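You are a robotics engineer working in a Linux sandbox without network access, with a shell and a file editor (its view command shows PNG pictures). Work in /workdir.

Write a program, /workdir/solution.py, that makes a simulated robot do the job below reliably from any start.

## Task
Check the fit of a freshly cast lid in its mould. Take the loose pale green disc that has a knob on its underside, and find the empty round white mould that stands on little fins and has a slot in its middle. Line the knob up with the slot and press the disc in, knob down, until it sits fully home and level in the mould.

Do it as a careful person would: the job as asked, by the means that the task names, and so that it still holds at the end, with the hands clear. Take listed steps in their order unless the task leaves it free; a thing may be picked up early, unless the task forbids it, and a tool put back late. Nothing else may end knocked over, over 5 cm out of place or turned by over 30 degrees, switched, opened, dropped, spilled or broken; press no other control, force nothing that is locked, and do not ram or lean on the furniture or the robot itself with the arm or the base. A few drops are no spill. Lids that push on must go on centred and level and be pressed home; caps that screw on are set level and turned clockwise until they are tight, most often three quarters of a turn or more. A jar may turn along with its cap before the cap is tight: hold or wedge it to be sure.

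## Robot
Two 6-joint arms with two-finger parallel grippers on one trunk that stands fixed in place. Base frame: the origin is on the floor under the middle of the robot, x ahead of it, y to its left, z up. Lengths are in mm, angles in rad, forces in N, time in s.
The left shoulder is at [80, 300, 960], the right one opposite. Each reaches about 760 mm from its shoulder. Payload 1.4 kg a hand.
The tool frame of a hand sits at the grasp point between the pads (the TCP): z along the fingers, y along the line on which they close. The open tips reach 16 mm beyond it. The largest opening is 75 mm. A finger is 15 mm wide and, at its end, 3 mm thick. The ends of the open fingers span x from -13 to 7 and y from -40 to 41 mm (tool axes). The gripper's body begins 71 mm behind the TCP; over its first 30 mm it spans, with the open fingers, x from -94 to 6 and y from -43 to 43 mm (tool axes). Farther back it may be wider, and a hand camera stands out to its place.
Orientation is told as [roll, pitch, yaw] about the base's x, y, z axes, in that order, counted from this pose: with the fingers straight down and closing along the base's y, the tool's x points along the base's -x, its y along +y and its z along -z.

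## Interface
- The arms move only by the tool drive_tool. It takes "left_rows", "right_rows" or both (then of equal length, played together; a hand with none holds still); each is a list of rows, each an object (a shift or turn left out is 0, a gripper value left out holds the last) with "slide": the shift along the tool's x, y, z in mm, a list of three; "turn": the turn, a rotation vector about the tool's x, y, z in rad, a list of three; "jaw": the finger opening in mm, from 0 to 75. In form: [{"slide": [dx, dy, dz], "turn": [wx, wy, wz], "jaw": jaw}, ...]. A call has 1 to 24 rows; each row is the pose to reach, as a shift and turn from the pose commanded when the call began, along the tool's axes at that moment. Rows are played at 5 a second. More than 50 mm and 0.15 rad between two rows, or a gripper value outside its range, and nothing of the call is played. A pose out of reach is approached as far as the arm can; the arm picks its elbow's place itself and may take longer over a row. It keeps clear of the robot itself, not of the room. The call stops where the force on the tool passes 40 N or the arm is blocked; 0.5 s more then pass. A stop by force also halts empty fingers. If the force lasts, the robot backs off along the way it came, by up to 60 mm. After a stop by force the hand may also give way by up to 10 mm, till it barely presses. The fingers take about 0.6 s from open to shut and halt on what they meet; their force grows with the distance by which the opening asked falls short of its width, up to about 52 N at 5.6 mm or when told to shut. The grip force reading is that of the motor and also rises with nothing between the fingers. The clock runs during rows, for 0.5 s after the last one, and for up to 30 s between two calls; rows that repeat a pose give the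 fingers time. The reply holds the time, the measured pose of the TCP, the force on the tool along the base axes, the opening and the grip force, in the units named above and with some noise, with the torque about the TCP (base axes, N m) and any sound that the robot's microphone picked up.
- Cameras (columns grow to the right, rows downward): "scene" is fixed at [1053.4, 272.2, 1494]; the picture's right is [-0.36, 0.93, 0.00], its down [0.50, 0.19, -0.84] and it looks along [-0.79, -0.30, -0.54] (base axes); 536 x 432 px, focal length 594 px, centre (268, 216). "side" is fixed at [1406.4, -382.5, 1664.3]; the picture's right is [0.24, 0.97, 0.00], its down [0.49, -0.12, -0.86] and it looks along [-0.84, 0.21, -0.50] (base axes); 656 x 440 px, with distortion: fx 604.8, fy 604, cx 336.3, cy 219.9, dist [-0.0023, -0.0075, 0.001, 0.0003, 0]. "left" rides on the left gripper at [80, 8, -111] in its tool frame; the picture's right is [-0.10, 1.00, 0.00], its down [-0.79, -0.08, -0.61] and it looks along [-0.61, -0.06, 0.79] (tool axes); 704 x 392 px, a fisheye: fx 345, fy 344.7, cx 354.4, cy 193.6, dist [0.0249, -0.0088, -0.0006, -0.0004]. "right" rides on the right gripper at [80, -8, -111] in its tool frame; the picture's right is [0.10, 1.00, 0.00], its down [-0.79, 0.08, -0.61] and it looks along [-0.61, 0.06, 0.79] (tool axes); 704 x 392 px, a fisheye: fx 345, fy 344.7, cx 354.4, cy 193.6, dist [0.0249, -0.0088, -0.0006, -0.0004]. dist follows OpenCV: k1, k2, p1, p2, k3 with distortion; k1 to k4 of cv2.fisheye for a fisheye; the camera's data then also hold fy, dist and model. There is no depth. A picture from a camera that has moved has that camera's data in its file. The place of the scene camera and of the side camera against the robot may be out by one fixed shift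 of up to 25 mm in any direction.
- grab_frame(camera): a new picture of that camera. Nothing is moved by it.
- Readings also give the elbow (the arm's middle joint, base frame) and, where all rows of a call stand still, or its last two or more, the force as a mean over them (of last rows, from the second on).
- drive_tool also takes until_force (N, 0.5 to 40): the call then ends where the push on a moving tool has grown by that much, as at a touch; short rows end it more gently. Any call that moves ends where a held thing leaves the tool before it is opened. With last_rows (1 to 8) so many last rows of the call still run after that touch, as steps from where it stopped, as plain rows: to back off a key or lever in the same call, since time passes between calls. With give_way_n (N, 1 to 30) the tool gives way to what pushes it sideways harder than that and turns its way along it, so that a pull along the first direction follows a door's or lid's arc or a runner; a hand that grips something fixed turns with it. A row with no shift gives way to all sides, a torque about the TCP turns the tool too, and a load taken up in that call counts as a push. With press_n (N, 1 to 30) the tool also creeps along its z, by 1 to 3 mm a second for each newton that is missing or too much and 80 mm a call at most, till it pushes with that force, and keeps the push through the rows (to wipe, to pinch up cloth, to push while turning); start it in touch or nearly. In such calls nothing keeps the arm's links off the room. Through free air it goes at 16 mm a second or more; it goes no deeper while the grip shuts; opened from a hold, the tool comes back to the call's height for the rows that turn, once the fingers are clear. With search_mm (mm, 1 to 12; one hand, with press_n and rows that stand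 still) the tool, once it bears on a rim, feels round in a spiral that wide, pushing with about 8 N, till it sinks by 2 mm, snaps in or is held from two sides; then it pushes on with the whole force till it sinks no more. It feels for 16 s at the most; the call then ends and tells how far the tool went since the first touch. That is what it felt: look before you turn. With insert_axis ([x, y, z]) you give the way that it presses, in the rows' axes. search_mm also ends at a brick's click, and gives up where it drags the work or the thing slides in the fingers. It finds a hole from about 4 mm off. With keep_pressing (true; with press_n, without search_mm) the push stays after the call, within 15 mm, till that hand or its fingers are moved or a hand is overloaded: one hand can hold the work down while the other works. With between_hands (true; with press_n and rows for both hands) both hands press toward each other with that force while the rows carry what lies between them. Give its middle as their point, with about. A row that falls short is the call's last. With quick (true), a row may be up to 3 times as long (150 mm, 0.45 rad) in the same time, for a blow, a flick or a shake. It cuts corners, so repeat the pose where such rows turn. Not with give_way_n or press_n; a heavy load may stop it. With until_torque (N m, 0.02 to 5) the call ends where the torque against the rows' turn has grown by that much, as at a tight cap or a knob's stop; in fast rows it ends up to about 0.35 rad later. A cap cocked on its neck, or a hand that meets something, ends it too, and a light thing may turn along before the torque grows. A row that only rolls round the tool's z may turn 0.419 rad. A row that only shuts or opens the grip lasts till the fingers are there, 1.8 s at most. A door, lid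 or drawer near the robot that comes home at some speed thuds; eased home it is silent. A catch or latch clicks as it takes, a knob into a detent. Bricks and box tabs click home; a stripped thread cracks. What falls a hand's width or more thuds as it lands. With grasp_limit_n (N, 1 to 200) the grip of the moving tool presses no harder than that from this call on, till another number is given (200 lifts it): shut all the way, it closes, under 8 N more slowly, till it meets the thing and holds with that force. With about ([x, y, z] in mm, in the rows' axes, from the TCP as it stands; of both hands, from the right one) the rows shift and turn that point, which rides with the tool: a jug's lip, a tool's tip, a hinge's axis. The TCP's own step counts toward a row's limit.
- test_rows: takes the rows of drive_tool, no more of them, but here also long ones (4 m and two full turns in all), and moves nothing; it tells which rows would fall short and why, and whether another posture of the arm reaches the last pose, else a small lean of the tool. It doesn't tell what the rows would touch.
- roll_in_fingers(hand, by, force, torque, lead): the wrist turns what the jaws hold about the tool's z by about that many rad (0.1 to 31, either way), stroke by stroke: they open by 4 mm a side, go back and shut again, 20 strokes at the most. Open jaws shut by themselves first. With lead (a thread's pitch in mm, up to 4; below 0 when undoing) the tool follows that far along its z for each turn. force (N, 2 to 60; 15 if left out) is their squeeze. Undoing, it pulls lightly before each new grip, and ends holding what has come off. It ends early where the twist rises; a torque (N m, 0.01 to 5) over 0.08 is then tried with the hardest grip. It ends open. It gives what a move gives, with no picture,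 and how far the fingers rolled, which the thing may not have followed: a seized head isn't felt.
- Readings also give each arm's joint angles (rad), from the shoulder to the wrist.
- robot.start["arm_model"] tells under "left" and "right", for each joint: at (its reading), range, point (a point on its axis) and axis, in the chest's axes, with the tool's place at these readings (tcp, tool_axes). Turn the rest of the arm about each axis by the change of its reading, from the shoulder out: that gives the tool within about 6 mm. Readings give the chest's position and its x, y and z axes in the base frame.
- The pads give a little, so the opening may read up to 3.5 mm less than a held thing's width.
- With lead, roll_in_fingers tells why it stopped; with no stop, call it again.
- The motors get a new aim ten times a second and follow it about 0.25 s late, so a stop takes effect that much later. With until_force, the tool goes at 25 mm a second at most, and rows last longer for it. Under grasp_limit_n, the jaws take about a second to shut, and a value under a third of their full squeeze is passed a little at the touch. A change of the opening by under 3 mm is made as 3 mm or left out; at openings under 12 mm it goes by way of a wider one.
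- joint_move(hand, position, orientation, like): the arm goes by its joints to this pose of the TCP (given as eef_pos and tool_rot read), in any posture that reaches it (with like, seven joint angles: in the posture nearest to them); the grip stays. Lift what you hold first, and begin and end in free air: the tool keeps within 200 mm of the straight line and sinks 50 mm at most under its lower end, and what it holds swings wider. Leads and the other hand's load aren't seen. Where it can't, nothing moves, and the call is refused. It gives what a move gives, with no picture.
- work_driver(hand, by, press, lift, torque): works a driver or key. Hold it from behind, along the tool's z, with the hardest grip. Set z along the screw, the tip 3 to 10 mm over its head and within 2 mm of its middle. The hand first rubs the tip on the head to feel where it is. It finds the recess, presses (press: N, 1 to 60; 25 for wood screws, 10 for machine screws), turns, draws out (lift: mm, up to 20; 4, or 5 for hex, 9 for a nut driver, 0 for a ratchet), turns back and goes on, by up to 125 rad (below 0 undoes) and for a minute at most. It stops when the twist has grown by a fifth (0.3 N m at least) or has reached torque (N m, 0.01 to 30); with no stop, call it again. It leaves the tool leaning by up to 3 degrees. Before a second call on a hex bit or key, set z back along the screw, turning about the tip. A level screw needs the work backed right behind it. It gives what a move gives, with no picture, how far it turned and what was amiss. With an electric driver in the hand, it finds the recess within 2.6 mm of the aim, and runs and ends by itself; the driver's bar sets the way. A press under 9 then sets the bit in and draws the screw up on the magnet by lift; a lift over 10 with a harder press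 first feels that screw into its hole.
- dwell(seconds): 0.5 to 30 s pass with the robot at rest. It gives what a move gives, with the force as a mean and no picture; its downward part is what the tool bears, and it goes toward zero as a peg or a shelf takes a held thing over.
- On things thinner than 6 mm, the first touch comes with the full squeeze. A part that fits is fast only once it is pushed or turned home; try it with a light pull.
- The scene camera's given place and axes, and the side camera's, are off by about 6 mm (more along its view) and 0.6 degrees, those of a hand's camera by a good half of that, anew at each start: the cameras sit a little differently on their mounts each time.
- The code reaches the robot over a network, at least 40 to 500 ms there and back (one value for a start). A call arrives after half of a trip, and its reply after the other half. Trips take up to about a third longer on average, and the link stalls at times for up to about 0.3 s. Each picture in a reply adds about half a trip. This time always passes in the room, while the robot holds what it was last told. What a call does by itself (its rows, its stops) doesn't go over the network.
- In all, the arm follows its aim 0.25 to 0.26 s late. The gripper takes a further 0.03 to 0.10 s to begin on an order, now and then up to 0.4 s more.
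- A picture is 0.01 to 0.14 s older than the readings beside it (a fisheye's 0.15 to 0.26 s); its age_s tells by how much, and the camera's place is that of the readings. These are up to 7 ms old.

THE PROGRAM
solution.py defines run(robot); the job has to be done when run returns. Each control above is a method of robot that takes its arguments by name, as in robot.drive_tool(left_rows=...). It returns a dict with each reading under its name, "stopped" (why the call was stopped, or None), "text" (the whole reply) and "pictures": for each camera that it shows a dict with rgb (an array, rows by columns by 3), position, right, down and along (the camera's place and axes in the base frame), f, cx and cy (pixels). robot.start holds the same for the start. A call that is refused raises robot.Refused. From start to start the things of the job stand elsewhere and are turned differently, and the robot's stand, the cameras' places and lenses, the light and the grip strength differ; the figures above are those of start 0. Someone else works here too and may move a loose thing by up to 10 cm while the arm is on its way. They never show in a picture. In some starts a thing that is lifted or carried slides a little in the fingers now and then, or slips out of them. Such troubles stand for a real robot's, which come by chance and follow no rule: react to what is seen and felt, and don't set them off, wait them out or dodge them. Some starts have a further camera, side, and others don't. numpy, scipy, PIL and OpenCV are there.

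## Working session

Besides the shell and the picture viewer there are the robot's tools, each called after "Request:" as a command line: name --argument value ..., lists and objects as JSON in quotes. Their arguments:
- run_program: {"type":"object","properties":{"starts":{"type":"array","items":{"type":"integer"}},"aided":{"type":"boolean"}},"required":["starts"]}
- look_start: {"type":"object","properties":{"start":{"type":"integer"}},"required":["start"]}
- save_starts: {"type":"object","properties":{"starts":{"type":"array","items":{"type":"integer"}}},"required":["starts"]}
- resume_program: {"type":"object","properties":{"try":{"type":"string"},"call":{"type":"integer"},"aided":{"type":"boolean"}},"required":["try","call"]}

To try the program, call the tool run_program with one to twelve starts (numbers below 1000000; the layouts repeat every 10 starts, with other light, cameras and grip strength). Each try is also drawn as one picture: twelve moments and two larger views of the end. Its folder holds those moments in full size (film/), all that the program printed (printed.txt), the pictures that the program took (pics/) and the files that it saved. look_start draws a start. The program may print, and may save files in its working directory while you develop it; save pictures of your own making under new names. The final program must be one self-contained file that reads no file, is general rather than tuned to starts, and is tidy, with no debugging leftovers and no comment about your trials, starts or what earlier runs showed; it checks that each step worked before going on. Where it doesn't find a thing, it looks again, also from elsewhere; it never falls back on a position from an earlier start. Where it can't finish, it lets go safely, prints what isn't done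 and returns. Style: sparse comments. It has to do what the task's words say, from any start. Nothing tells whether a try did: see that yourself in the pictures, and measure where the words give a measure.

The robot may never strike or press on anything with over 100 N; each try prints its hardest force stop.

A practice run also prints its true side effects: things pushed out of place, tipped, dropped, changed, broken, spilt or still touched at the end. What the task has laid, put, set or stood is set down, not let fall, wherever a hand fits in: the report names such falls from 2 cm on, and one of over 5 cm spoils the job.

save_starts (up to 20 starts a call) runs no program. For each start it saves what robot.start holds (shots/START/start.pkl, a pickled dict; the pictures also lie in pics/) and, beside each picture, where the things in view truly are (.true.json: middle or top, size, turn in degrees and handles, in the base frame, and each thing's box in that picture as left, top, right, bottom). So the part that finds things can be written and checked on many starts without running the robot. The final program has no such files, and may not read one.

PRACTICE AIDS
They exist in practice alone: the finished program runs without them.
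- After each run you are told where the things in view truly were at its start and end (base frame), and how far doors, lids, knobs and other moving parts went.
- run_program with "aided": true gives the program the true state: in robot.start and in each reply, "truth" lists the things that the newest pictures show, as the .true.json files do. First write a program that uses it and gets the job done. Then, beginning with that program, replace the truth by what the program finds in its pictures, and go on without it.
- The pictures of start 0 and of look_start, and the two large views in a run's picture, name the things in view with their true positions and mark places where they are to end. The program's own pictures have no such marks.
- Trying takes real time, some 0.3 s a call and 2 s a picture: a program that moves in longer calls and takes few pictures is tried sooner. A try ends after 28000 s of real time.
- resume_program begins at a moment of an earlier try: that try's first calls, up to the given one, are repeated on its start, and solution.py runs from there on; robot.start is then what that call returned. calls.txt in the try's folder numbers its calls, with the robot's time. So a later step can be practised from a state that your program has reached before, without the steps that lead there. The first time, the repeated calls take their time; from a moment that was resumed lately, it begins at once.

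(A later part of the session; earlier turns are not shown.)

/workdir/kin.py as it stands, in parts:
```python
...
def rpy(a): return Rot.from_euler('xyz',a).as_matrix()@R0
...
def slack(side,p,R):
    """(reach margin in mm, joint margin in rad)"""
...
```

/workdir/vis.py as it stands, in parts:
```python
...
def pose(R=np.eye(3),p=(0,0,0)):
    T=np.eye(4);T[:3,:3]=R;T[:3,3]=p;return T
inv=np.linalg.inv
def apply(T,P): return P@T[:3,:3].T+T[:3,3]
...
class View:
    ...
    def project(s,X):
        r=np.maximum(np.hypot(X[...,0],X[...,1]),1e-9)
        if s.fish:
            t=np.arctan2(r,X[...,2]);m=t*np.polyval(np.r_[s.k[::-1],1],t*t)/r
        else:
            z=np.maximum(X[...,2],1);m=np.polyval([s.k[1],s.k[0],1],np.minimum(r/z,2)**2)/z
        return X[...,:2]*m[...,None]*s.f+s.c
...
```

```bash
cd /workdir && cat e3.py && cat shape.py && ls runs runs/004_start4 && ls shots/0 shots/0/pics
```

```text
def run(robot):
    M=truth(robot.start,'mould knob small')
    m=np.array(M['top'])+[0,0,5]
    h=Hand(robot,'right');g=Hand(robot,'left')
    def az(hh,p): return np.degrees(np.arctan2(p[1]-(300 if hh.side=='left' else -300),p[0]-60))
    U=lambda a:np.array([np.cos(np.radians(a)),np.sin(np.radians(a)),0])
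    try:
        for hh in (h,g):
            if hh.p[2]<1000: hh.go([hh.p[0]-30,hh.p[1],1020],tool(0,15))
        for hh,y in ((h,-330),(g,300)):
            hh.go([480,y,1030],tool(0,0))
            for j in (50,25,8,69,75):
                hh.go(hh.p,jaw=j,hold=3);hh.snap(tag='jaw')
        h.go([330,-330,1030],tool(0,25))
        a=az(g,m)
        for da,tau,back,up,roll in [(0,20,150,120,0),(30,30,120,100,0),(-30,30,120,100,0),(-40,45,80,70,0),(0,45,80,70,.3),(40,45,80,70,0),(0,45,80,70,-.3),(0,30,90,70,0),(0,55,60,70,0),(0,50,20,60,0)]:
            g.go(m-U(a+da)*back+[0,0,up],tool(a+da,tau)@rv([0,0,roll]),hold=2);g.snap(tag='far')
        for ax in (2,1,0):
            for s in (1,-1):
                for i in range(9):
                    g.go(g.p+np.eye(3)[ax]*s*(1.5 if ax==2 else .8),hold=1,tag='step')
                    if i%2==0: g.snap(tag='step')
        for t in (1,2,4,8):
            r=robot.dwell(seconds=t);LOG.append(dict(tag='dwell',side='left',p=g.p,R=g.R,r=r))
    finally: save()
from vis import *
import vis
np.set_printoptions(precision=2,suppress=True,linewidth=200)
def yawfit(v,model,T,rng):
    return max((v.refine(model,nudge(T,np.array([0,0,0,0,0,np.radians(a)])),sigmas=(2,1.3,.9,.6)) for a in rng),key=lambda f:f.get('mass',0))
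def bundle(VT,model,keys,iters=4,rng=(-6,-3,0,3,6)):
    for it in range(iters):
        A=np.zeros((len(keys),)*2);b=np.zeros(len(keys));sc=[];rs=[]
        for e in VT:
            v=e[0];f=yawfit(v,model,e[1],rng if it%2==0 else (0,));T=e[1]=f['T'];sc.append(f['score'])
            f=v.refine(model,T,sigmas=(1.2,));T=f['T']
            def res(T):
                P=model(inv(T)[:3,3])[0][f['idx']];return ((v.project(apply(T,P))-f['uv'])*f['n']).sum(1)*np.sqrt(f['W'])
            r=res(T);Jp=np.stack([(res(nudge(T,d*1e-4))-r)/1e-4 for d in np.eye(6)],1);Js=[]
            for k in keys:
                S[k]+=1e-3;Js.append((res(T)-r)/1e-3);S[k]-=1e-3
            Js=np.array(Js).T;Js-=Jp@np.linalg.lstsq(Jp,Js,rcond=None)[0]
            A+=Js.T@Js;b-=Js.T@r;rs.append(np.sqrt(r@r/f['W'].sum()))
        d=np.linalg.solve(A+np.eye(len(keys)),b)
        for k,x in zip(keys,d): S[k]+=x*1.3
        print(it,'%.3f %.3f'%(np.mean(sc),np.mean(rs)),{k:round(S[k],2) for k in keys})
runs:
002_start0
003_start10
003_start13
003_start4
003_start6
003_start8
004_start16
004_start4
004_start8

runs/004_start4:
calls.txt
film
film.png
log.pkl
pics
printed.txt
solution.py
shots/0:
pics
start.pkl

shots/0/pics:
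000_left.json
000_left.png
000_left.true.json
000_right.json
000_right.png
000_right.true.json
000_scene.json
000_scene.png
000_scene.true.json
000_side.json
000_side.png
000_side.true.json
```

View /workdir/start0/pics/000_scene.png

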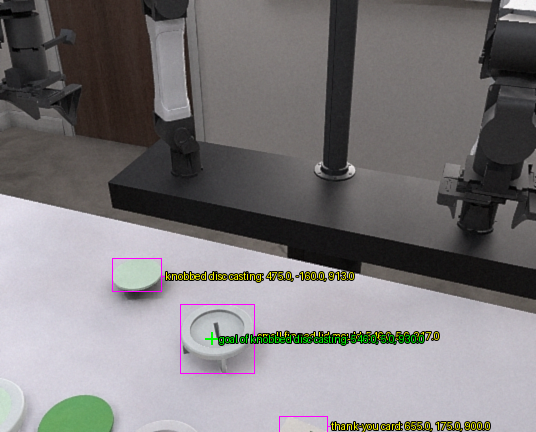

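View /workdir/runs/004_start4/film.png

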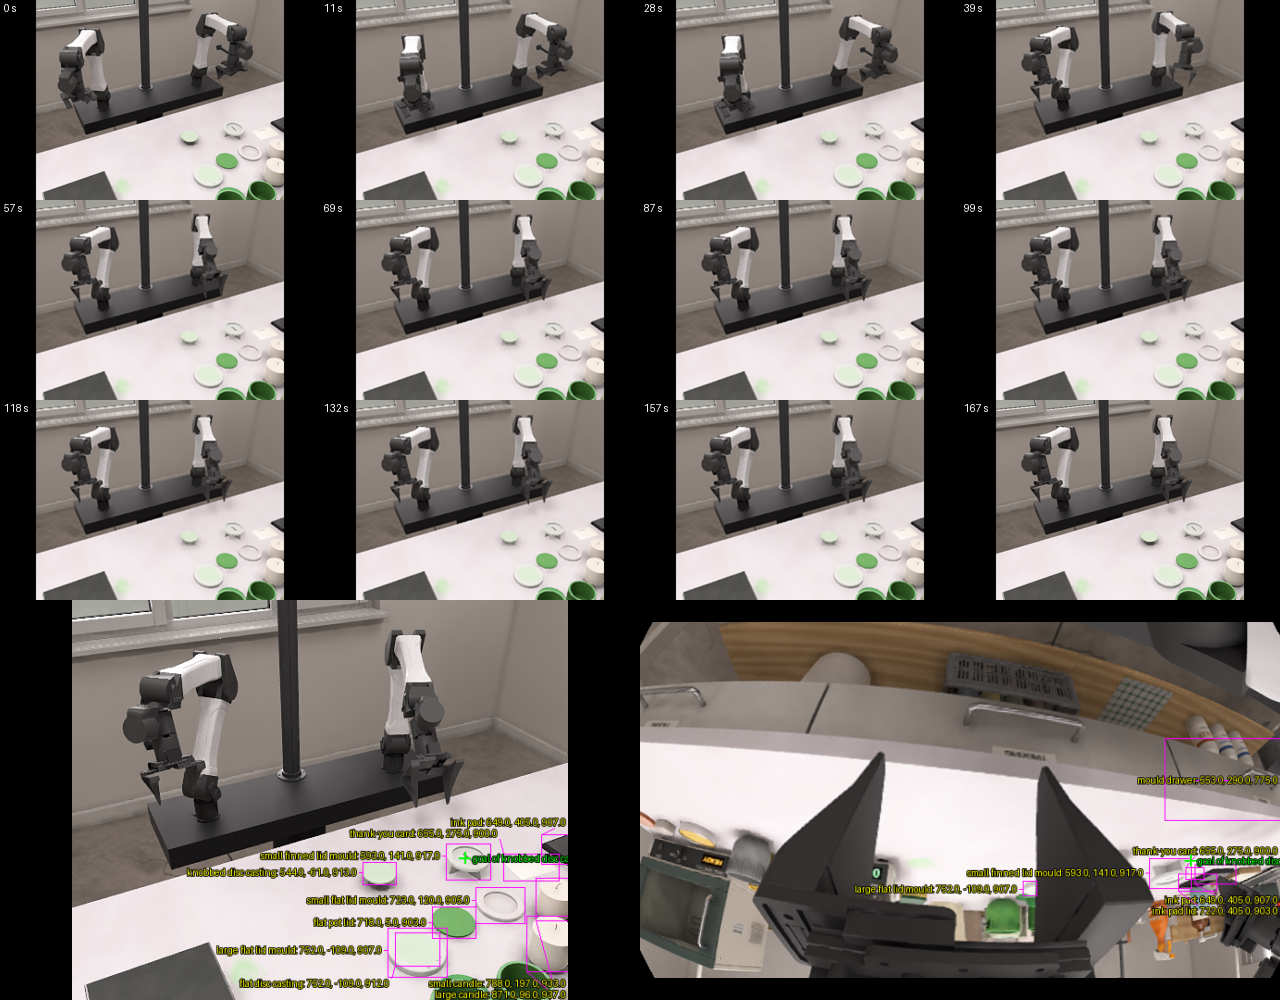

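```bash
cd /workdir && cat shots/0/pics/000_scene.true.json | head -c 3000; ls runs/004_start4/pics | head -30; ls v | head -50; cat t5.py
```

```text
{"time_s": 0.0, "things": [{"name": "knobbed disc casting", "centre": [475.0, -160.0, 913.0], "size": [69.0, 69.0, 26.0], "yaw": 179.0, "tilt": 0, "foot_top_z": [900.0, 926.0], "box": [112, 258, 161, 291]}, {"name": "mould knob small", "top": [546.0, 5.0, 930.0], "size": [49.0, 49.0], "yaw": 124.0}, {"name": "ink pad", "centre": [649.0, 305.0, 907.0], "size": [110.0, 72.0, 14.0], "yaw": -90.0, "tilt": 0, "foot_top_z": [900.0, 914.0]}, {"name": "mould drawer", "centre": [553.0, 190.0, 775.0], "handles": [[336.0, 190.0, 790.0]], "moves": "slides", "axis": [-1.0, 0.0, 0.0], "now": 0.0, "shut_open": [0.0, 360.0]}, {"name": "thank-you card", "centre": [655.0, 175.0, 900.0], "size": [100.0, 65.0, 0.0], "yaw": -96.0, "tilt": 0, "foot_top_z": [900.0, 900.0], "box": [279, 416, 327, 432]}, {"name": "small finned lid mould", "centre": [546.0, 5.0, 917.0], "size": [96.0, 96.0, 35.0], "yaw": 124.0, "tilt": 0, "foot_top_z": [900.0, 935.0], "box": [180, 304, 254, 373]}, {"name": "gift box lid", "centre": [675.0, 460.0, 910.0], "size": [134.0, 134.0, 20.0], "yaw": -87.0, "tilt": 0, "foot_top_z": [900.0, 920.0]}, {"name": "finishing drawer", "centre": [553.0, -390.0, 775.0], "handles": [[336.0, -390.0, 790.0]], "moves": "slides", "axis": [-1.0, 0.0, 0.0], "now": 0.0, "shut_open": [0.0, 360.0]}, {"name": "ink pad lid", "centre": [722.0, 305.0, 903.0], "handles": [[758.0, 305.0, 907.0]], "moves": "turns", "axis": [0.0, 1.0, 0.0], "pivot": [686.0, 305.0, 912.0], "now": 180.0, "shut_open": [0.0, 180.0]}]}000_left.json
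000_left.png
000_right.json
000_right.png
000_scene.json
000_scene.png
000_side.json
000_side.png
003_right.json
003_right.png
006_right.json
006_right.png
008_right.json
008_right.png
011_right.json
011_right.png
013_right.json
013_right.png
017_left.json
017_left.png
019_left.json
019_left.png
021_left.json
021_left.png
024_left.json
024_left.png
026_left.json
026_left.png
030_left.json
030_left.png
a.png
disc_fix.png
disc_hand.png
mould_fix.png
mould_hand.png
scene0.png
scene1.png
sheet.png
side0.png
side1.png
from shape import *
import pickle
from base import rpy
from kin import Arm
from scipy.optimize import least_squares
O=pickle.load(open('e3fits.pkl','rb'))
for s,D in O.items():
    arm=Arm(pickle.load(open(f'shots/{s}/start.pkl','rb')),'left')
    D=[d for d in D if d['tag']=='far']+[d for d in D if d['tag']=='step'][::5]
    for d in D:
        d['q']=np.array(d['r']['left_joint angles'])[[0,1,3,4,5,6]];d['P']=pose(rpy(d['r']['left_tool_rot']),d['r']['left_eef_pos'])
        print(d['q'],'%.2f'%d['f']['score'],d['C'][:3,3]-d['N'][:3,3],np.degrees(lg(d['C'][:3,:3]@d['N'][:3,:3].T)),(inv(d['P'])@d['N'])[:3,3]) if s==8 else 0
    def FK(q):
        p,R,_,_=arm.fk(q);return pose(R,p)
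    def res(x,full=False):
        out=[]
        for d in D:
            G=FK(d['q']+x[:6])@inv(FK(d['q']))@d['N'];G=nudge(G,x[6:12]);W=nudge(d['W'],np.r_[x[12:15],0,0,x[15]])
            e=diff(d['f']['T'],inv(G)@W);out.append(e)
        out=np.array(out)
        if full: return out
        return np.r_[(out*[1,1,1,200,200,100]).ravel(),x[:6]/.05,x[6:9]/2,x[9:12]/.006,x[12:15]/.4,x[15]/.005]
    r=least_squares(res,np.zeros(16),loss='soft_l1')
    print(s,'dq',np.degrees(r.x[:6]),'cam',r.x[6:9],np.degrees(r.x[9:12]),r.x[12:15])
    print((res(r.x,1)*[1,1,1,57.3,57.3,57.3]))
```

View /workdir/v/disc_hand.png

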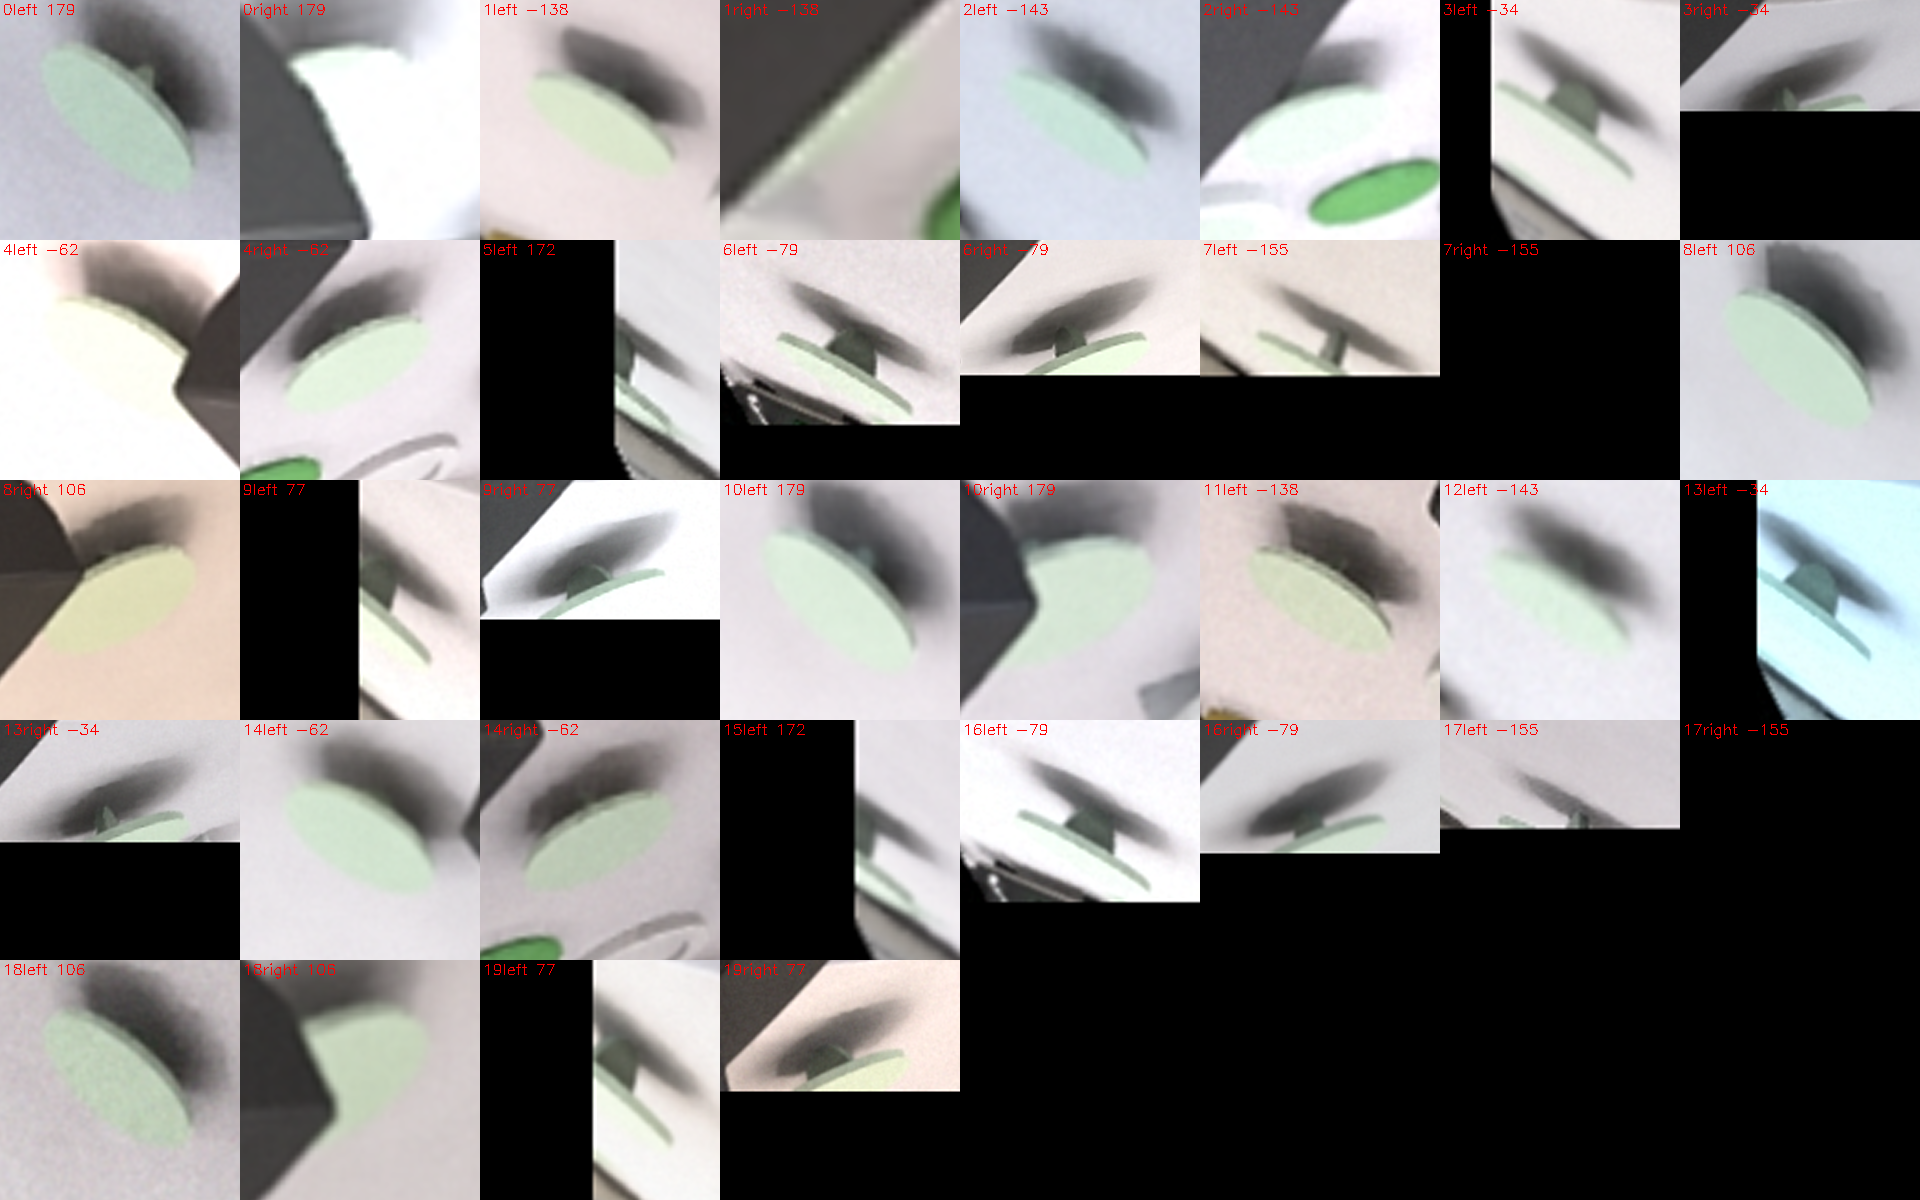

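View /workdir/runs/004_start4/pics/011_right.png

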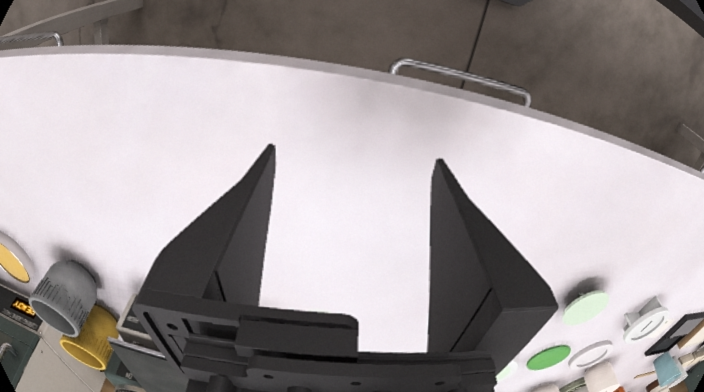

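```bash
cd /workdir && cat > t6.py <<'E'
from kin import *
import pickle
np.set_printoptions(precision=1,suppress=True,linewidth=200)
for s in (0,3,5):
    st=pickle.load(open(f'shots/{s}/start.pkl','rb'));print(st['chest position'],st['chest axes'])
print(list(st.keys()));print(st['arm_model']['left'])
for s in (4,8):
    L=pickle.load(open(f'runs/004_start{s}/log.pkl','rb'));prev=None
    for e in L:
        r=e['r'];sd=e['side']
        if sd!='left' or sd+'_eef_pos' not in r: continue
        q=np.array(slack(sd,r[sd+'_eef_pos'],rpy(r[sd+'_tool_rot']))[2]);j=np.array(r[sd+'_joint angles'])[[0,1,3,4,5,6]]
        c=slack(sd,e['p'],e['R'])[2]
        if c is None: continue
        c=np.array(c)
        if prev is not None and (s==4 or e['tag']=='far'): print(e['tag'],'dq',(q-prev)*1e3,'cmd-q',(c-q)*1e3, ('q',np.round(q,2).tolist(),np.round(j,2).tolist()) if e['tag']=='far' and s==8 else '')
        prev=q
E
python t6.py
```

```text
[0.0, -0.1, 960.1] [[1.0, 0.0, 0.0], [0.0, 1.0, 0.0], [0.0, 0.0, 1.0]]
[0.1, -0.0, 960.0] [[1.0, 0.0, 0.0], [0.0, 1.0, 0.0], [0.0, 0.0, 1.0]]
[-0.1, -0.2, 960.0] [[1.0, 0.0, 0.0], [0.0, 1.0, 0.0], [0.0, 0.0, 1.0]]
['stopped', 'text', 'time', 'left_eef_pos', 'left_tool_rot', 'left_wrist_force', 'left_moment', 'left_gripper_width', 'left_finger_force', 'left_joint angles', 'left_elbow', 'right_eef_pos', 'right_tool_rot', 'right_wrist_force', 'right_moment', 'right_gripper_width', 'right_finger_force', 'right_joint angles', 'right_elbow', 'chest position', 'chest axes', 'pictures', 'arm_model']
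{'at': [0.00314, 0.13509, 0.0, 2.05827, 0.96063, 1.56469, -0.00541], 'range': [[-2.58309, 3.01942], [-1.53589, 2.05949], [0.0, 0.0], [0.03491, 3.05433], [-1.53589, 1.53589], [0.03491, 3.10669], [-2.05949, 2.05949]], 'point': [[60.0, 300.0, -40.9], [80.0, 299.9, 0.0], [80.0, 299.9, 0.0], [115.6, 299.8, 261.6], [349.6, 299.1, 167.5], [388.2, 299.0, 93.0], [348.2, 298.9, 58.2]], 'axis': [[0.0, 0.0, -1.0], [0.0031, 1.0, 0.0], [0.0, 0.0, 0.0], [0.0031, 1.0, 0.0], [0.0031, 1.0, 0.0], [0.9999, -0.0031, -0.0124], [0.0125, 0.0061, 0.9999]], 'slides': [False, False, False, False, False, False, False], 'tcp': [302.6, 298.5, -72.3], 'tool_axes': [[-0.9999, 0.0085, 0.0124], [0.0085, 0.9999, -0.0062], [-0.0125, -0.0061, -0.9999]]}
 dq [-262.6  136.8  -31.3  -96.4  364.8  728.3] cmd-q [ 207.4  493.1 -627.3   65.7  -68.7 -206.6] 
 dq [  561.   -109.3   121.5  -104.1  -721.2 -1461.4] cmd-q [  40.6  602.4 -748.8  169.8  -20.   -45.7] 
 dq [  63.3   27.6  159.  -319.5 -278.1 -138.8] cmd-q [  24.9  578.4 -704.   160.   -14.7  -28.7] 
 dq [-416.2 -200.8  232.6 -244.6  725.8  578.1] cmd-q [ 163.   493.1 -486.   -13.8 -107.7 -111. ] 
 dq [-262.7  344.5 -387.5  425.   566.8 1174.8] cmd-q [ 214.6  434.7 -549.   -20.4  -89.  -237.3] 
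 dq [ 355.6 -355.4  397.2 -433.6 -619.1 -630.7] cmd-q [ 137.   504.1 -495.8   -5.2 -102.7 -102.5] 
 dq [ -26.7  169.1 -257.4  341.7  -16.9 -259.2] cmd-q [ 130.2  538.6 -635.8  108.4  -62.2 -119.6] 
 dq [ -16.9 -200.5  380.3 -600.3   53.9  -28.1] cmd-q [ 147.1  501.1 -473.3  -32.5 -116.1  -91.5] 
 dq [  15.9  200.3 -169.8   37.2  -12.3   -0.2] cmd-q [ 131.2  514.  -603.9  104.9 -103.8  -91.4] 
step dq [ 2.9 -0.6 -6.7  8.9 -4.3 -4.8] cmd-q [ 128.2  514.1 -602.5  101.7  -99.5  -86.6] 
step dq [ 1.3 -0.3 -6.1  6.3 -1.  -0.8] cmd-q [ 126.9  514.1 -601.9  101.2  -98.4  -85.7] 
step dq [-0.8  1.6 -3.9  4.4  0.4  0.7] cmd-q [ 127.7  512.2 -603.5  102.6  -98.9  -86.5] 
step dq [ 0.4 -0.9 -3.4  5.3 -0.4 -0.1] cmd-q [ 127.3  512.8 -605.6  103.2  -98.5  -86.3] 
step dq [ 0.3  0.2 -5.8  7.6 -0.4  0. ] cmd-q [ 127.   512.4 -605.3  101.4  -98.1  -86.3] 
step dq [-0.8 -0.8 -6.2  9.1  0.9 -0.5] cmd-q [ 127.8  512.9 -604.8   98.2  -99.   -85.8] 
step dq [ 1.1  0.2 -7.4  7.1 -0.9 -0.7] cmd-q [ 126.7  512.5 -603.1   96.9  -98.1  -85.1] 
step dq [-0.5  1.1 -3.4  2.2 -0.9  0.9] cmd-q [ 127.2  511.2 -605.4  100.6  -97.3  -86. ] 
step dq [-0.7 -1.3 -3.5  7.8 -0.  -1.2] cmd-q [ 127.9  512.4 -607.7   98.7  -97.2  -84.9] 
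step dq [ 0.6  0.9 -2.3  2.4  1.   1. ] cmd-q [ 127.3  511.7 -599.7   90.3  -98.2  -85.9] 
step dq [ 0.1  0.3 -0.3 -0.  -0.1 -0.1] cmd-q [ 127.2  511.5 -593.6   84.5  -98.1  -85.8] 
step dq [ 1.2 -1.   2.3 -5.5 -2.6 -1.2] cmd-q [ 126.   512.7 -590.2   84.2  -95.6  -84.6] 
step dq [-2.8  0.4  0.7 -6.   2.6  1.3] cmd-q [ 128.8  512.5 -585.4   84.3  -98.2  -85.9] 
step dq [ 1.1 -0.4  5.9 -5.6 -0.8 -0.7] cmd-q [ 127.7  513.1 -585.7   84.1  -97.3  -85.2] 
step dq [ 0.5  0.   6.  -6.  -0.4 -0.3] cmd-q [ 127.2  513.4 -586.1   84.3  -97.   -84.9] 
step dq [-0.4  1.5  2.5 -1.9  1.7  1.7] cmd-q [ 127.6  512.2 -583.2   80.4  -98.6  -86.6] 
step dq [ 1.5 -0.   6.  -6.1 -1.2 -1. ] cmd-q [ 126.1  512.6 -583.8   80.7  -97.5  -85.6] 
step dq [-1.1 -1.1  7.4 -6.2  0.9  0.7] cmd-q [ 127.2  514.1 -585.8   81.1  -98.3  -86.4] 
step dq [ 1.8 -0.   0.5 -0.5 -1.4 -1.1] cmd-q [ 127.2  513.2 -584.9   81.3  -98.3  -86.3] 
step dq [ 2.2  0.2  0.3 -0.6 -1.7 -1.4] cmd-q [ 126.7  512.1 -583.9   81.4  -97.9  -86.1] 
step dq [ 1.9 -0.5  3.4 -0.  -1.7 -0.9] cmd-q [ 126.6  511.7 -586.    81.1  -97.5  -86.3] 
step dq [ 1.  -0.1  0.5 -0.5 -0.8 -0.7] cmd-q [ 127.3  510.8 -585.2   81.2  -98.1  -86.7] 
step dq [ 5.3 -0.   1.3 -1.6 -4.1 -3.4] cmd-q [ 123.7  510.  -585.2   82.4  -95.3  -84.4] 
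step dq [ 1.8 -0.   0.4 -0.5 -1.4 -1.1] cmd-q [ 123.7  509.1 -584.4   82.5  -95.3  -84.4] 
step dq [ 4.3 -0.3  3.9  0.3 -3.6 -2.4] cmd-q [ 121.2  508.6 -587.    81.9  -93.1  -83.2] 
step dq [ 1.8  0.6 -0.8  1.  -1.5 -1.1] cmd-q [ 121.1  507.  -584.9   80.5  -92.9  -83.3] 
step dq [ 2.1 -0.1  2.2 -4.2 -1.4 -1.5] cmd-q [ 120.8  506.3 -585.9   84.3  -92.9  -82.9] 
step dq [-0.4 -0.1  0.5 -0.4  0.3  0.3] cmd-q [ 119.5  507.3 -587.7   85.   -91.8  -82. ] 
step dq [-0.3  0.2  0.2 -0.4  0.2  0.2] cmd-q [ 118.   508.  -589.1   85.8  -90.7  -81.1] 
step dq [-0.5 -0.4  0.3 -0.1 -1.1 -1. ] cmd-q [ 116.8  509.2 -590.7   86.2  -88.2  -79. ] 
step dq [-4.5  0.8 -0.4 -0.1  4.7  2.3] cmd-q [ 119.5  509.3 -591.6   86.6  -91.6  -80.1] 
step dq [-0.6  0.3 -0.3  0.   0.5  0.4] cmd-q [ 118.4  509.9 -592.6   87.   -90.7  -79.4] 
step dq [-2.6  0.6 -1.4  0.8  0.5  0.4] cmd-q [ 119.2  510.2 -592.5   86.6  -89.8  -78.7] 
step dq [-3.4 -1.1  1.4 -0.3 -0.5 -0.4] cmd-q [ 120.9  512.2 -595.2   87.3  -88.   -77.1] 
step dq [-1.   0.2 -0.5  0.4  0.   0. ] cmd-q [ 120.1  513.  -596.    87.3  -86.7  -76. ] 
step dq [ 0.2 -1.4  2.1 -2.8 -0.8 -1. ] cmd-q [ 118.1  515.3 -599.4   90.5  -84.5  -73.9] 
step dq [-1.8  3.5 -0.8 -0.5  2.   2. ] cmd-q [ 120.4  514.9 -603.    92.4  -86.9  -76.2] 
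step dq [ 0.6  5.  -4.3  3.1 -2.3 -1.3] cmd-q [ 120.3  512.9 -603.2   90.6  -85.   -75.2] 
step dq [ 0.5  4.7 -2.  -0.7  1.   1.1] cmd-q [ 120.4  511.3 -605.7   92.7  -86.4  -76.7] 
step dq [-0.2 -0.  -2.7  0.7 -0.5 -0.7] cmd-q [ 121.   514.5 -607.5   93.3  -86.3  -76.3] 
step dq [-0.3  3.  -4.   0.9 -0.6 -0.5] cmd-q [ 121.8  514.6 -608.    93.8  -86.1  -76.2] 
step dq [ 1.2  3.6 -1.3 -2.2  0.6  0.5] cmd-q [ 121.1  514.1 -611.2   97.4  -87.1  -77. ] 
step dq [-0.5  2.8 -1.9  1.  -0.5 -0.1] cmd-q [ 122.1  514.4 -613.9   97.8  -87.   -77.2] 
step dq [ 1.   6.2 -3.8 -0.4 -0.2  0.2] cmd-q [ 121.6  511.4 -614.7   99.7  -87.2  -77.7] 
step dq [ 1.1 -1.4  2.4 -4.1 -0.6 -1. ] cmd-q [ 121.   515.9 -621.6  105.2  -86.9  -77. ] 
step dq [-0.2  0.4 -0.8  0.4  0.1  0.1] cmd-q [ 120.6  512.3 -616.2  103.3  -86.7  -76.8] 
step dq [-1.3  0.1 -1.   0.9  1.   0.8] cmd-q [ 121.4  509.1 -610.7  101.   -87.3  -77.3] 
step dq [-1.3 -0.7 -0.2  0.9  1.   0.8] cmd-q [ 122.2  506.6 -606.    98.7  -87.9  -77.8] 
step dq [-0.3  0.1 -0.5  0.4  0.2  0.2] cmd-q [ 122.   503.4 -601.    96.9  -87.7  -77.7] 
step dq [-0.2 -1.1  0.8 -0.7  0.2  0. ] cmd-q [ 121.7  501.4 -597.3   96.2  -87.5  -77.4] 
step dq [-1.1 -0.2 -1.   1.2 -0.7 -0.6] cmd-q [ 122.2  498.5 -591.9   93.7  -86.5  -76.5] 
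step dq [-1.4 -4.3  2.8 -0.5  1.3  0.7] cmd-q [ 123.2  499.6 -590.2   92.8  -87.3  -76.9] 
step dq [0. 0. 0. 0. 0. 0.] cmd-q [ 122.6  496.6 -585.7   91.4  -86.9  -76.5] 
step dq [-1.9 -6.3  2.3  2.1  0.6  1. ] cmd-q [ 124.   499.8 -583.5   88.   -87.1  -77.2] 
dwell dq [-0.1 -0.3  0.7 -0.4  0.1  0.1] cmd-q [ 124.1  500.  -584.2   88.4  -87.2  -77.3] 
dwell dq [-0.3 -0.6  1.  -0.3  0.2  0.2] cmd-q [ 124.4  500.7 -585.2   88.7  -87.4  -77.5] 
dwell dq [-0.3 -0.6  1.3 -0.7  0.2  0.2] cmd-q [ 124.6  501.3 -586.5   89.4  -87.6  -77.6] 
dwell dq [-0.6 -0.2  2.2 -1.9  0.4  0.4] cmd-q [ 125.2  501.5 -588.8   91.4  -88.   -78. ] 
```

```bash
cd /workdir && cat > t6.py <<'E'
from kin import *
import pickle
np.set_printoptions(precision=0,suppress=True,linewidth=200,floatmode='fixed')
f=lambda a:' '.join('%5.0f'%x for x in a)
for s in (8,16):
    L=pickle.load(open(f'runs/004_start{s}/log.pkl','rb'));prev=None;n=0
    for e in L:
        r=e['r'];sd=e['side']
        if sd!='left' or sd+'_eef_pos' not in r: continue
        q=np.array(slack(sd,r[sd+'_eef_pos'],rpy(r[sd+'_tool_rot']))[2]);j=np.array(r[sd+'_joint angles'])[[0,1,3,4,5,6]]
        c=slack(sd,e['p'],e['R'])[2]
        if c is None: continue
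        c=np.array(c);n+=1
        if prev is not None and abs(q-prev).max()>.003 and (e['tag']=='' or (s==16 and n<45)): print(e['tag'][:1],'dq',f((q-prev)*1e3),'| cmd-q',f((c-q)*1e3),'|',f((q*[-1,1,1,1,1,1]-j)*1e3) if n%4==0 else '')
        prev=q
E
python t6.py
```

```text
 dq  -280   194   -51   -73   368   753 | cmd-q   290   218  -265   -48  -135  -281 | 
 dq   656  -181   145  -145  -772 -1572 | cmd-q   147   399  -410    97   -81  -127 | 
 dq    98    38   157  -312  -291  -174 | cmd-q   106   402  -412   116   -74   -90 |    -0     1     1     1 -1571     0
 dq  -528  -176   189  -205   822   651 | cmd-q   276   297  -259   -37  -222  -163 | 
 dq  -266   419  -397   459   533  1261 | cmd-q   273   159  -204  -139  -143  -309 | 
 dq   381  -451   419  -468  -619  -742 | cmd-q   250   329  -281   -28  -199  -145 | 
 dq   -24   188  -242   310   -26  -230 | cmd-q   229   321  -333    37  -142  -183 |    -0     2    -0     1 -1570    -0
 dq   -32  -212   349  -557    92   -58 | cmd-q   262   319  -257   -54  -233  -125 | 
 dq    43   214  -140    -9   -45   -18 | cmd-q   219   316  -333    47  -188  -107 | 
 dq  -130   275  -344  -100    18    20 | cmd-q    30   359  -482   200   -16   -20 | 
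 dq  -250   104   -15  -123   378   695 | cmd-q    76   342  -481   191   -55   -58 | 
 dq   495   -25    28   -35  -739 -1374 | cmd-q   -11   368  -509   226     6     1 |     1     1    -0     1 -1570    -0
 dq    60    58   124  -296  -288  -135 | cmd-q   -21   324  -446   203    20    12 | 
 dq  -348  -233   324  -345   691   528 | cmd-q    39   278  -346   143   -33   -10 | 
 dq  -252   259  -343   365   615  1096 | cmd-q    72   297  -427   183   -59   -50 | 
 dq   327  -266   353  -374  -662  -537 | cmd-q    33   284  -356   152   -35   -19 |     0    -0     1    -2 -1569     1
 dq   -28   148  -285   387     7  -270 | cmd-q    25   331  -444   205   -17   -25 | 
 dq    -4  -161   398  -652    14    -9 | cmd-q    30   264  -327   134   -31   -16 | 
 dq     1   186  -221   106    -1    -3 | cmd-q    29   287  -390   190   -31   -13 | 
s dq     1     0    -4     1    -1    -0 | cmd-q    28   287  -392   194   -30   -13 |    -0     0     1    -2 -1572     1
s dq    -0    -1    -7    12     0     0 | cmd-q    29   287  -390   188   -30   -13 | 
s dq     0     1    -4     3    -0    -0 | cmd-q    29   286  -392   191   -30   -13 | 
s dq    -0    -0    -1     4     0     0 | cmd-q    29   286  -396   193   -31   -13 | 
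s dq     1    -0    -3     8     0     0 | cmd-q    28   285  -398   191   -31   -13 |    -0    -0     0     1 -1569     1
s dq    -1    -0    -5     5    -1    -1 | cmd-q    29   285  -398   191   -30   -13 | 
s dq     2     0    -6     8    -2    -2 | cmd-q    28   285  -398   189   -28   -11 | 
s dq    -0     0    -2     4     1     1 | cmd-q    28   284  -407   195   -29   -12 |    -1    -1     1    -0 -1571     0
s dq     2    -1     2    -3    -3    -1 | cmd-q    27   286  -386   175   -29   -12 |    -1    -1     2    -2 -1571    -0
s dq     0     0     2    -8    -0    -0 | cmd-q    27   286  -378   174   -28   -12 | 
s dq    -1     0     5    -7     1     0 | cmd-q    29   286  -372   171   -30   -13 |     0     0    -1     1 -1570     1
s dq     2     3     2    -5    -2    -1 | cmd-q    26   284  -369   170   -28   -11 | 
s dq     3     1     4    -2    -2    -2 | cmd-q    31   283  -376   173   -33   -16 | 
s dq     6    -0     1    -1    -7    -5 | cmd-q    28   283  -377   175   -30   -14 |     0     0    -0    -1 -1572    -1
```

```bash
cd /workdir && cat > t6.py <<'E'
from kin import *
import pickle
f=lambda a:' '.join('%5.0f'%x for x in a)
for s in (4,6,10,13):
    L=pickle.load(open(f'runs/003_start{s}/log.pkl','rb'));prev={};print(s)
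    for e in L:
        r=e['r'];sd=e['side']
        if sd+'_eef_pos' not in r: continue
        q=np.array(slack(sd,r[sd+'_eef_pos'],rpy(r[sd+'_tool_rot']))[2])
        c=slack(sd,e['p'],e['R'])[2]
        if c is None: continue
        c=np.array(c)
        if sd in prev and sd=='right': print(sd[0],'dq',f((q-prev[sd])*1e3),'| cmd-q',f((c-q)*1e3))
        prev[sd]=q
E
python t6.py; cat runs/004_start4/calls.txt | head -20
```

```text
4
r dq     2   -90   513  -578    -2    -0 | cmd-q     1   -10    -4     1    -0     2
r dq    -2  -159   346  -270    -0    -0 | cmd-q     1   -17     7    -5    -0     2
r dq   210   109  -193   208  -532  -515 | cmd-q     2     6    -7    10    -7    -9
r dq  -419   -13    11    -1  1064  1035 | cmd-q    -1    19   -18    11     7     8
r dq   -19     1    89  -149    54   -21 | cmd-q    -2    -7     3    -6    10    -2
r dq   223  -140   216  -241  -583  -487 | cmd-q     6    -2     0     1    -3   -10
r dq   235   121  -202   226  -593  -501 | cmd-q     3    12   -10     9    -6    -4
r dq    -3   -45  -231   291     2     4 | cmd-q     6    -8   -19    23    -7    -8
r dq  -808  -483   222   638   635   601 | cmd-q    -0    -9   -14    14     6    -0
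6
r dq   418   492  -449  -401    -6    -8 | cmd-q     0    15   -11    -6     3    10
r dq     3   -45   419  -540    -4     1 | cmd-q    -3   -12    16   -14     7     9
r dq   130    12    96  -219     6     4 | cmd-q     2    10    13   -11     1     5
r dq   211   131  -178   200  -530  -519 | cmd-q     5    11   -14    11   -10    -5
r dq  -421     6   -13    10  1069  1047 | cmd-q    -3     6    -1     1     4     6
r dq   -18    -3    97  -154    47   -23 | cmd-q    -6   -16    11   -11    14    -2
r dq   222  -136   217  -240  -573  -495 | cmd-q     7   -15     6    -4   -12    -5
r dq   235   108  -193   218  -596  -491 | cmd-q     6    13   -12    11   -14   -12
r dq     1   -52  -232   304    -4    -3 | cmd-q     5    -2   -20    14   -10    -9
r dq  -905  -474   192   636   635   591 | cmd-q    -7     9   -12    11     6    11
10
r dq     0   -43   402  -530    -3    -7 | cmd-q     1   -11    16   -17    -1     2
r dq  -185  -315   405  -186    -0     0 | cmd-q    -1    -7     8    -5    -0     2
r dq   312   168  -162   183  -602  -612 | cmd-q     2     6   -12    14    -5    -7
r dq  -623    -7     6    -3  1200  1223 | cmd-q    -4    12   -17    17     7    12
r dq   -33    -4    65  -111    70    -8 | cmd-q    -5    -3     9   -14    10    -2
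r dq   334  -197   208  -234  -656  -596 | cmd-q     9    -5    -2     5   -12    -5
r dq   349   184  -187   208  -675  -592 | cmd-q     8    10   -12    12   -15   -13
r dq     0   -66  -265   344    -1    -1 | cmd-q     8    -1   -14    11   -14   -11
r dq  -602   -12  -262   576   713   693 | cmd-q    -1    10    -8     2     4     8
13
r dq   380   392  -480  -268    -6   -13 | cmd-q     2    18   -20     0     3     2
r dq     2   -84   499  -578     3    -1 | cmd-q     1    -8    -1    -4    -0     3
r dq     0  -165   349  -266    -1     1 | cmd-q     0   -13     8   -14     1     2
r dq   208   107  -188   199  -527  -519 | cmd-q     6    12    -9     9   -12    -7
r dq  -418     4    -2     4  1067  1043 | cmd-q    -2     9    -7     6     1     5
r dq   -18     0    99  -150    51   -22 | cmd-q    -5   -16     5   -11     7    -4
r dq   221  -141   217  -241  -582  -499 | cmd-q     7   -10    -1    -2    -8    -1
r dq   236   112  -201   219  -600  -491 | cmd-q     4    13   -11    12    -5    -6
r dq    -0   -43  -240   304     1     2 | cmd-q     5   -11   -11    14    -6    -8
r dq  -725  -484   219   635   644   599 | cmd-q    -1    -0   -16    10    -0     2
1 1.6 s drive_tool
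2 3.5 s drive_tool
3 3.9 s grab_frame
4 6.1 s drive_tool
5 6.5 s grab_frame
6 8.5 s drive_tool
7 9.0 s grab_frame
8 11.3 s drive_tool
9 11.7 s grab_frame
10 13.6 s drive_tool
11 14.1 s grab_frame
12 15.6 s drive_tool
13 17.5 s drive_tool
14 18.0 s grab_frame
15 20.1 s drive_tool
16 20.4 s grab_frame
17 22.5 s drive_tool
18 22.9 s grab_frame
19 25.2 s drive_tool
20 25.5 s grab_frame
```

```bash
cd /workdir && cat > t7.py <<'E'
from vis import *
import pickle
from base import rpy
np.set_printoptions(precision=2,suppress=True,linewidth=200)
D=[]
def add(g,side,pic,r):
    v=View(pic);P=pose(rpy(r[side+'_tool_rot']),r[side+'_eef_pos']);D.append(dict(g=g,side=side,v=v,jaw=r[side+'_gripper_width'],M=inv(P)@v.T))
for s in (4,8,16):
    L=pickle.load(open(f'runs/004_start{s}/log.pkl','rb'))
    for a,e in zip(L,L[1:]):
        if e['tag']=='jaw': add((s,e['side']),e['side'],e['r']['pictures'][e['side']],a['r'])
for s in range(20):
    st=pickle.load(open(f'shots/{s}/start.pkl','rb'))
    for sd in ('left','right'): add((s,sd),sd,st['pictures'][sd],st)
if __name__=='__main__':
    for sd in ('left','right'):
        M=np.array([d['M'] for d in D if d['side']==sd]);print(np.round(M.mean(0),4).tolist(),M.std(0).max())
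    V=np.array([(-45,.5,-50),(-6,0,12),(2,0,16),(5,2,16),(6,6.5,-6),(6,22,-50)],float)
    ims=[]
    for d in (D[0],D[2],D[4],D[9]):
        v=d['v'];z=2;im=cv2.resize(np.uint8(255*(v.rgb/255.)**.5),None,fx=z,fy=z,interpolation=cv2.INTER_CUBIC)
        for sg in (1,-1):
            for p in v.project(apply(inv(d['M']),(V+[0,d['jaw']/2,0])*[1,sg,1])): cv2.circle(im,(int(p[0]*z+.5),int(p[1]*z+.5)),3,(255,0,0),-1)
        ims.append(im[220:,230:1180])
    cv2.imwrite('v/a.png',np.vstack([np.hstack(ims[:2]),np.hstack(ims[2:])])[...,::-1])
E
python t7.py
```

```text
[[-0.0974, -0.7867, -0.6096, 80.3917], [0.9952, -0.0772, -0.0595, 7.8866], [-0.0003, -0.6125, 0.7905, -110.6094], [0.0, 0.0, 0.0, 1.0]] 0.3361864722318492
[[0.0976, -0.7866, -0.6096, 80.5178], [0.9952, 0.0771, 0.0599, -8.0142], [-0.0001, -0.6126, 0.7904, -110.9246], [0.0, 0.0, 0.0, 1.0]] 0.5921351263805779
```

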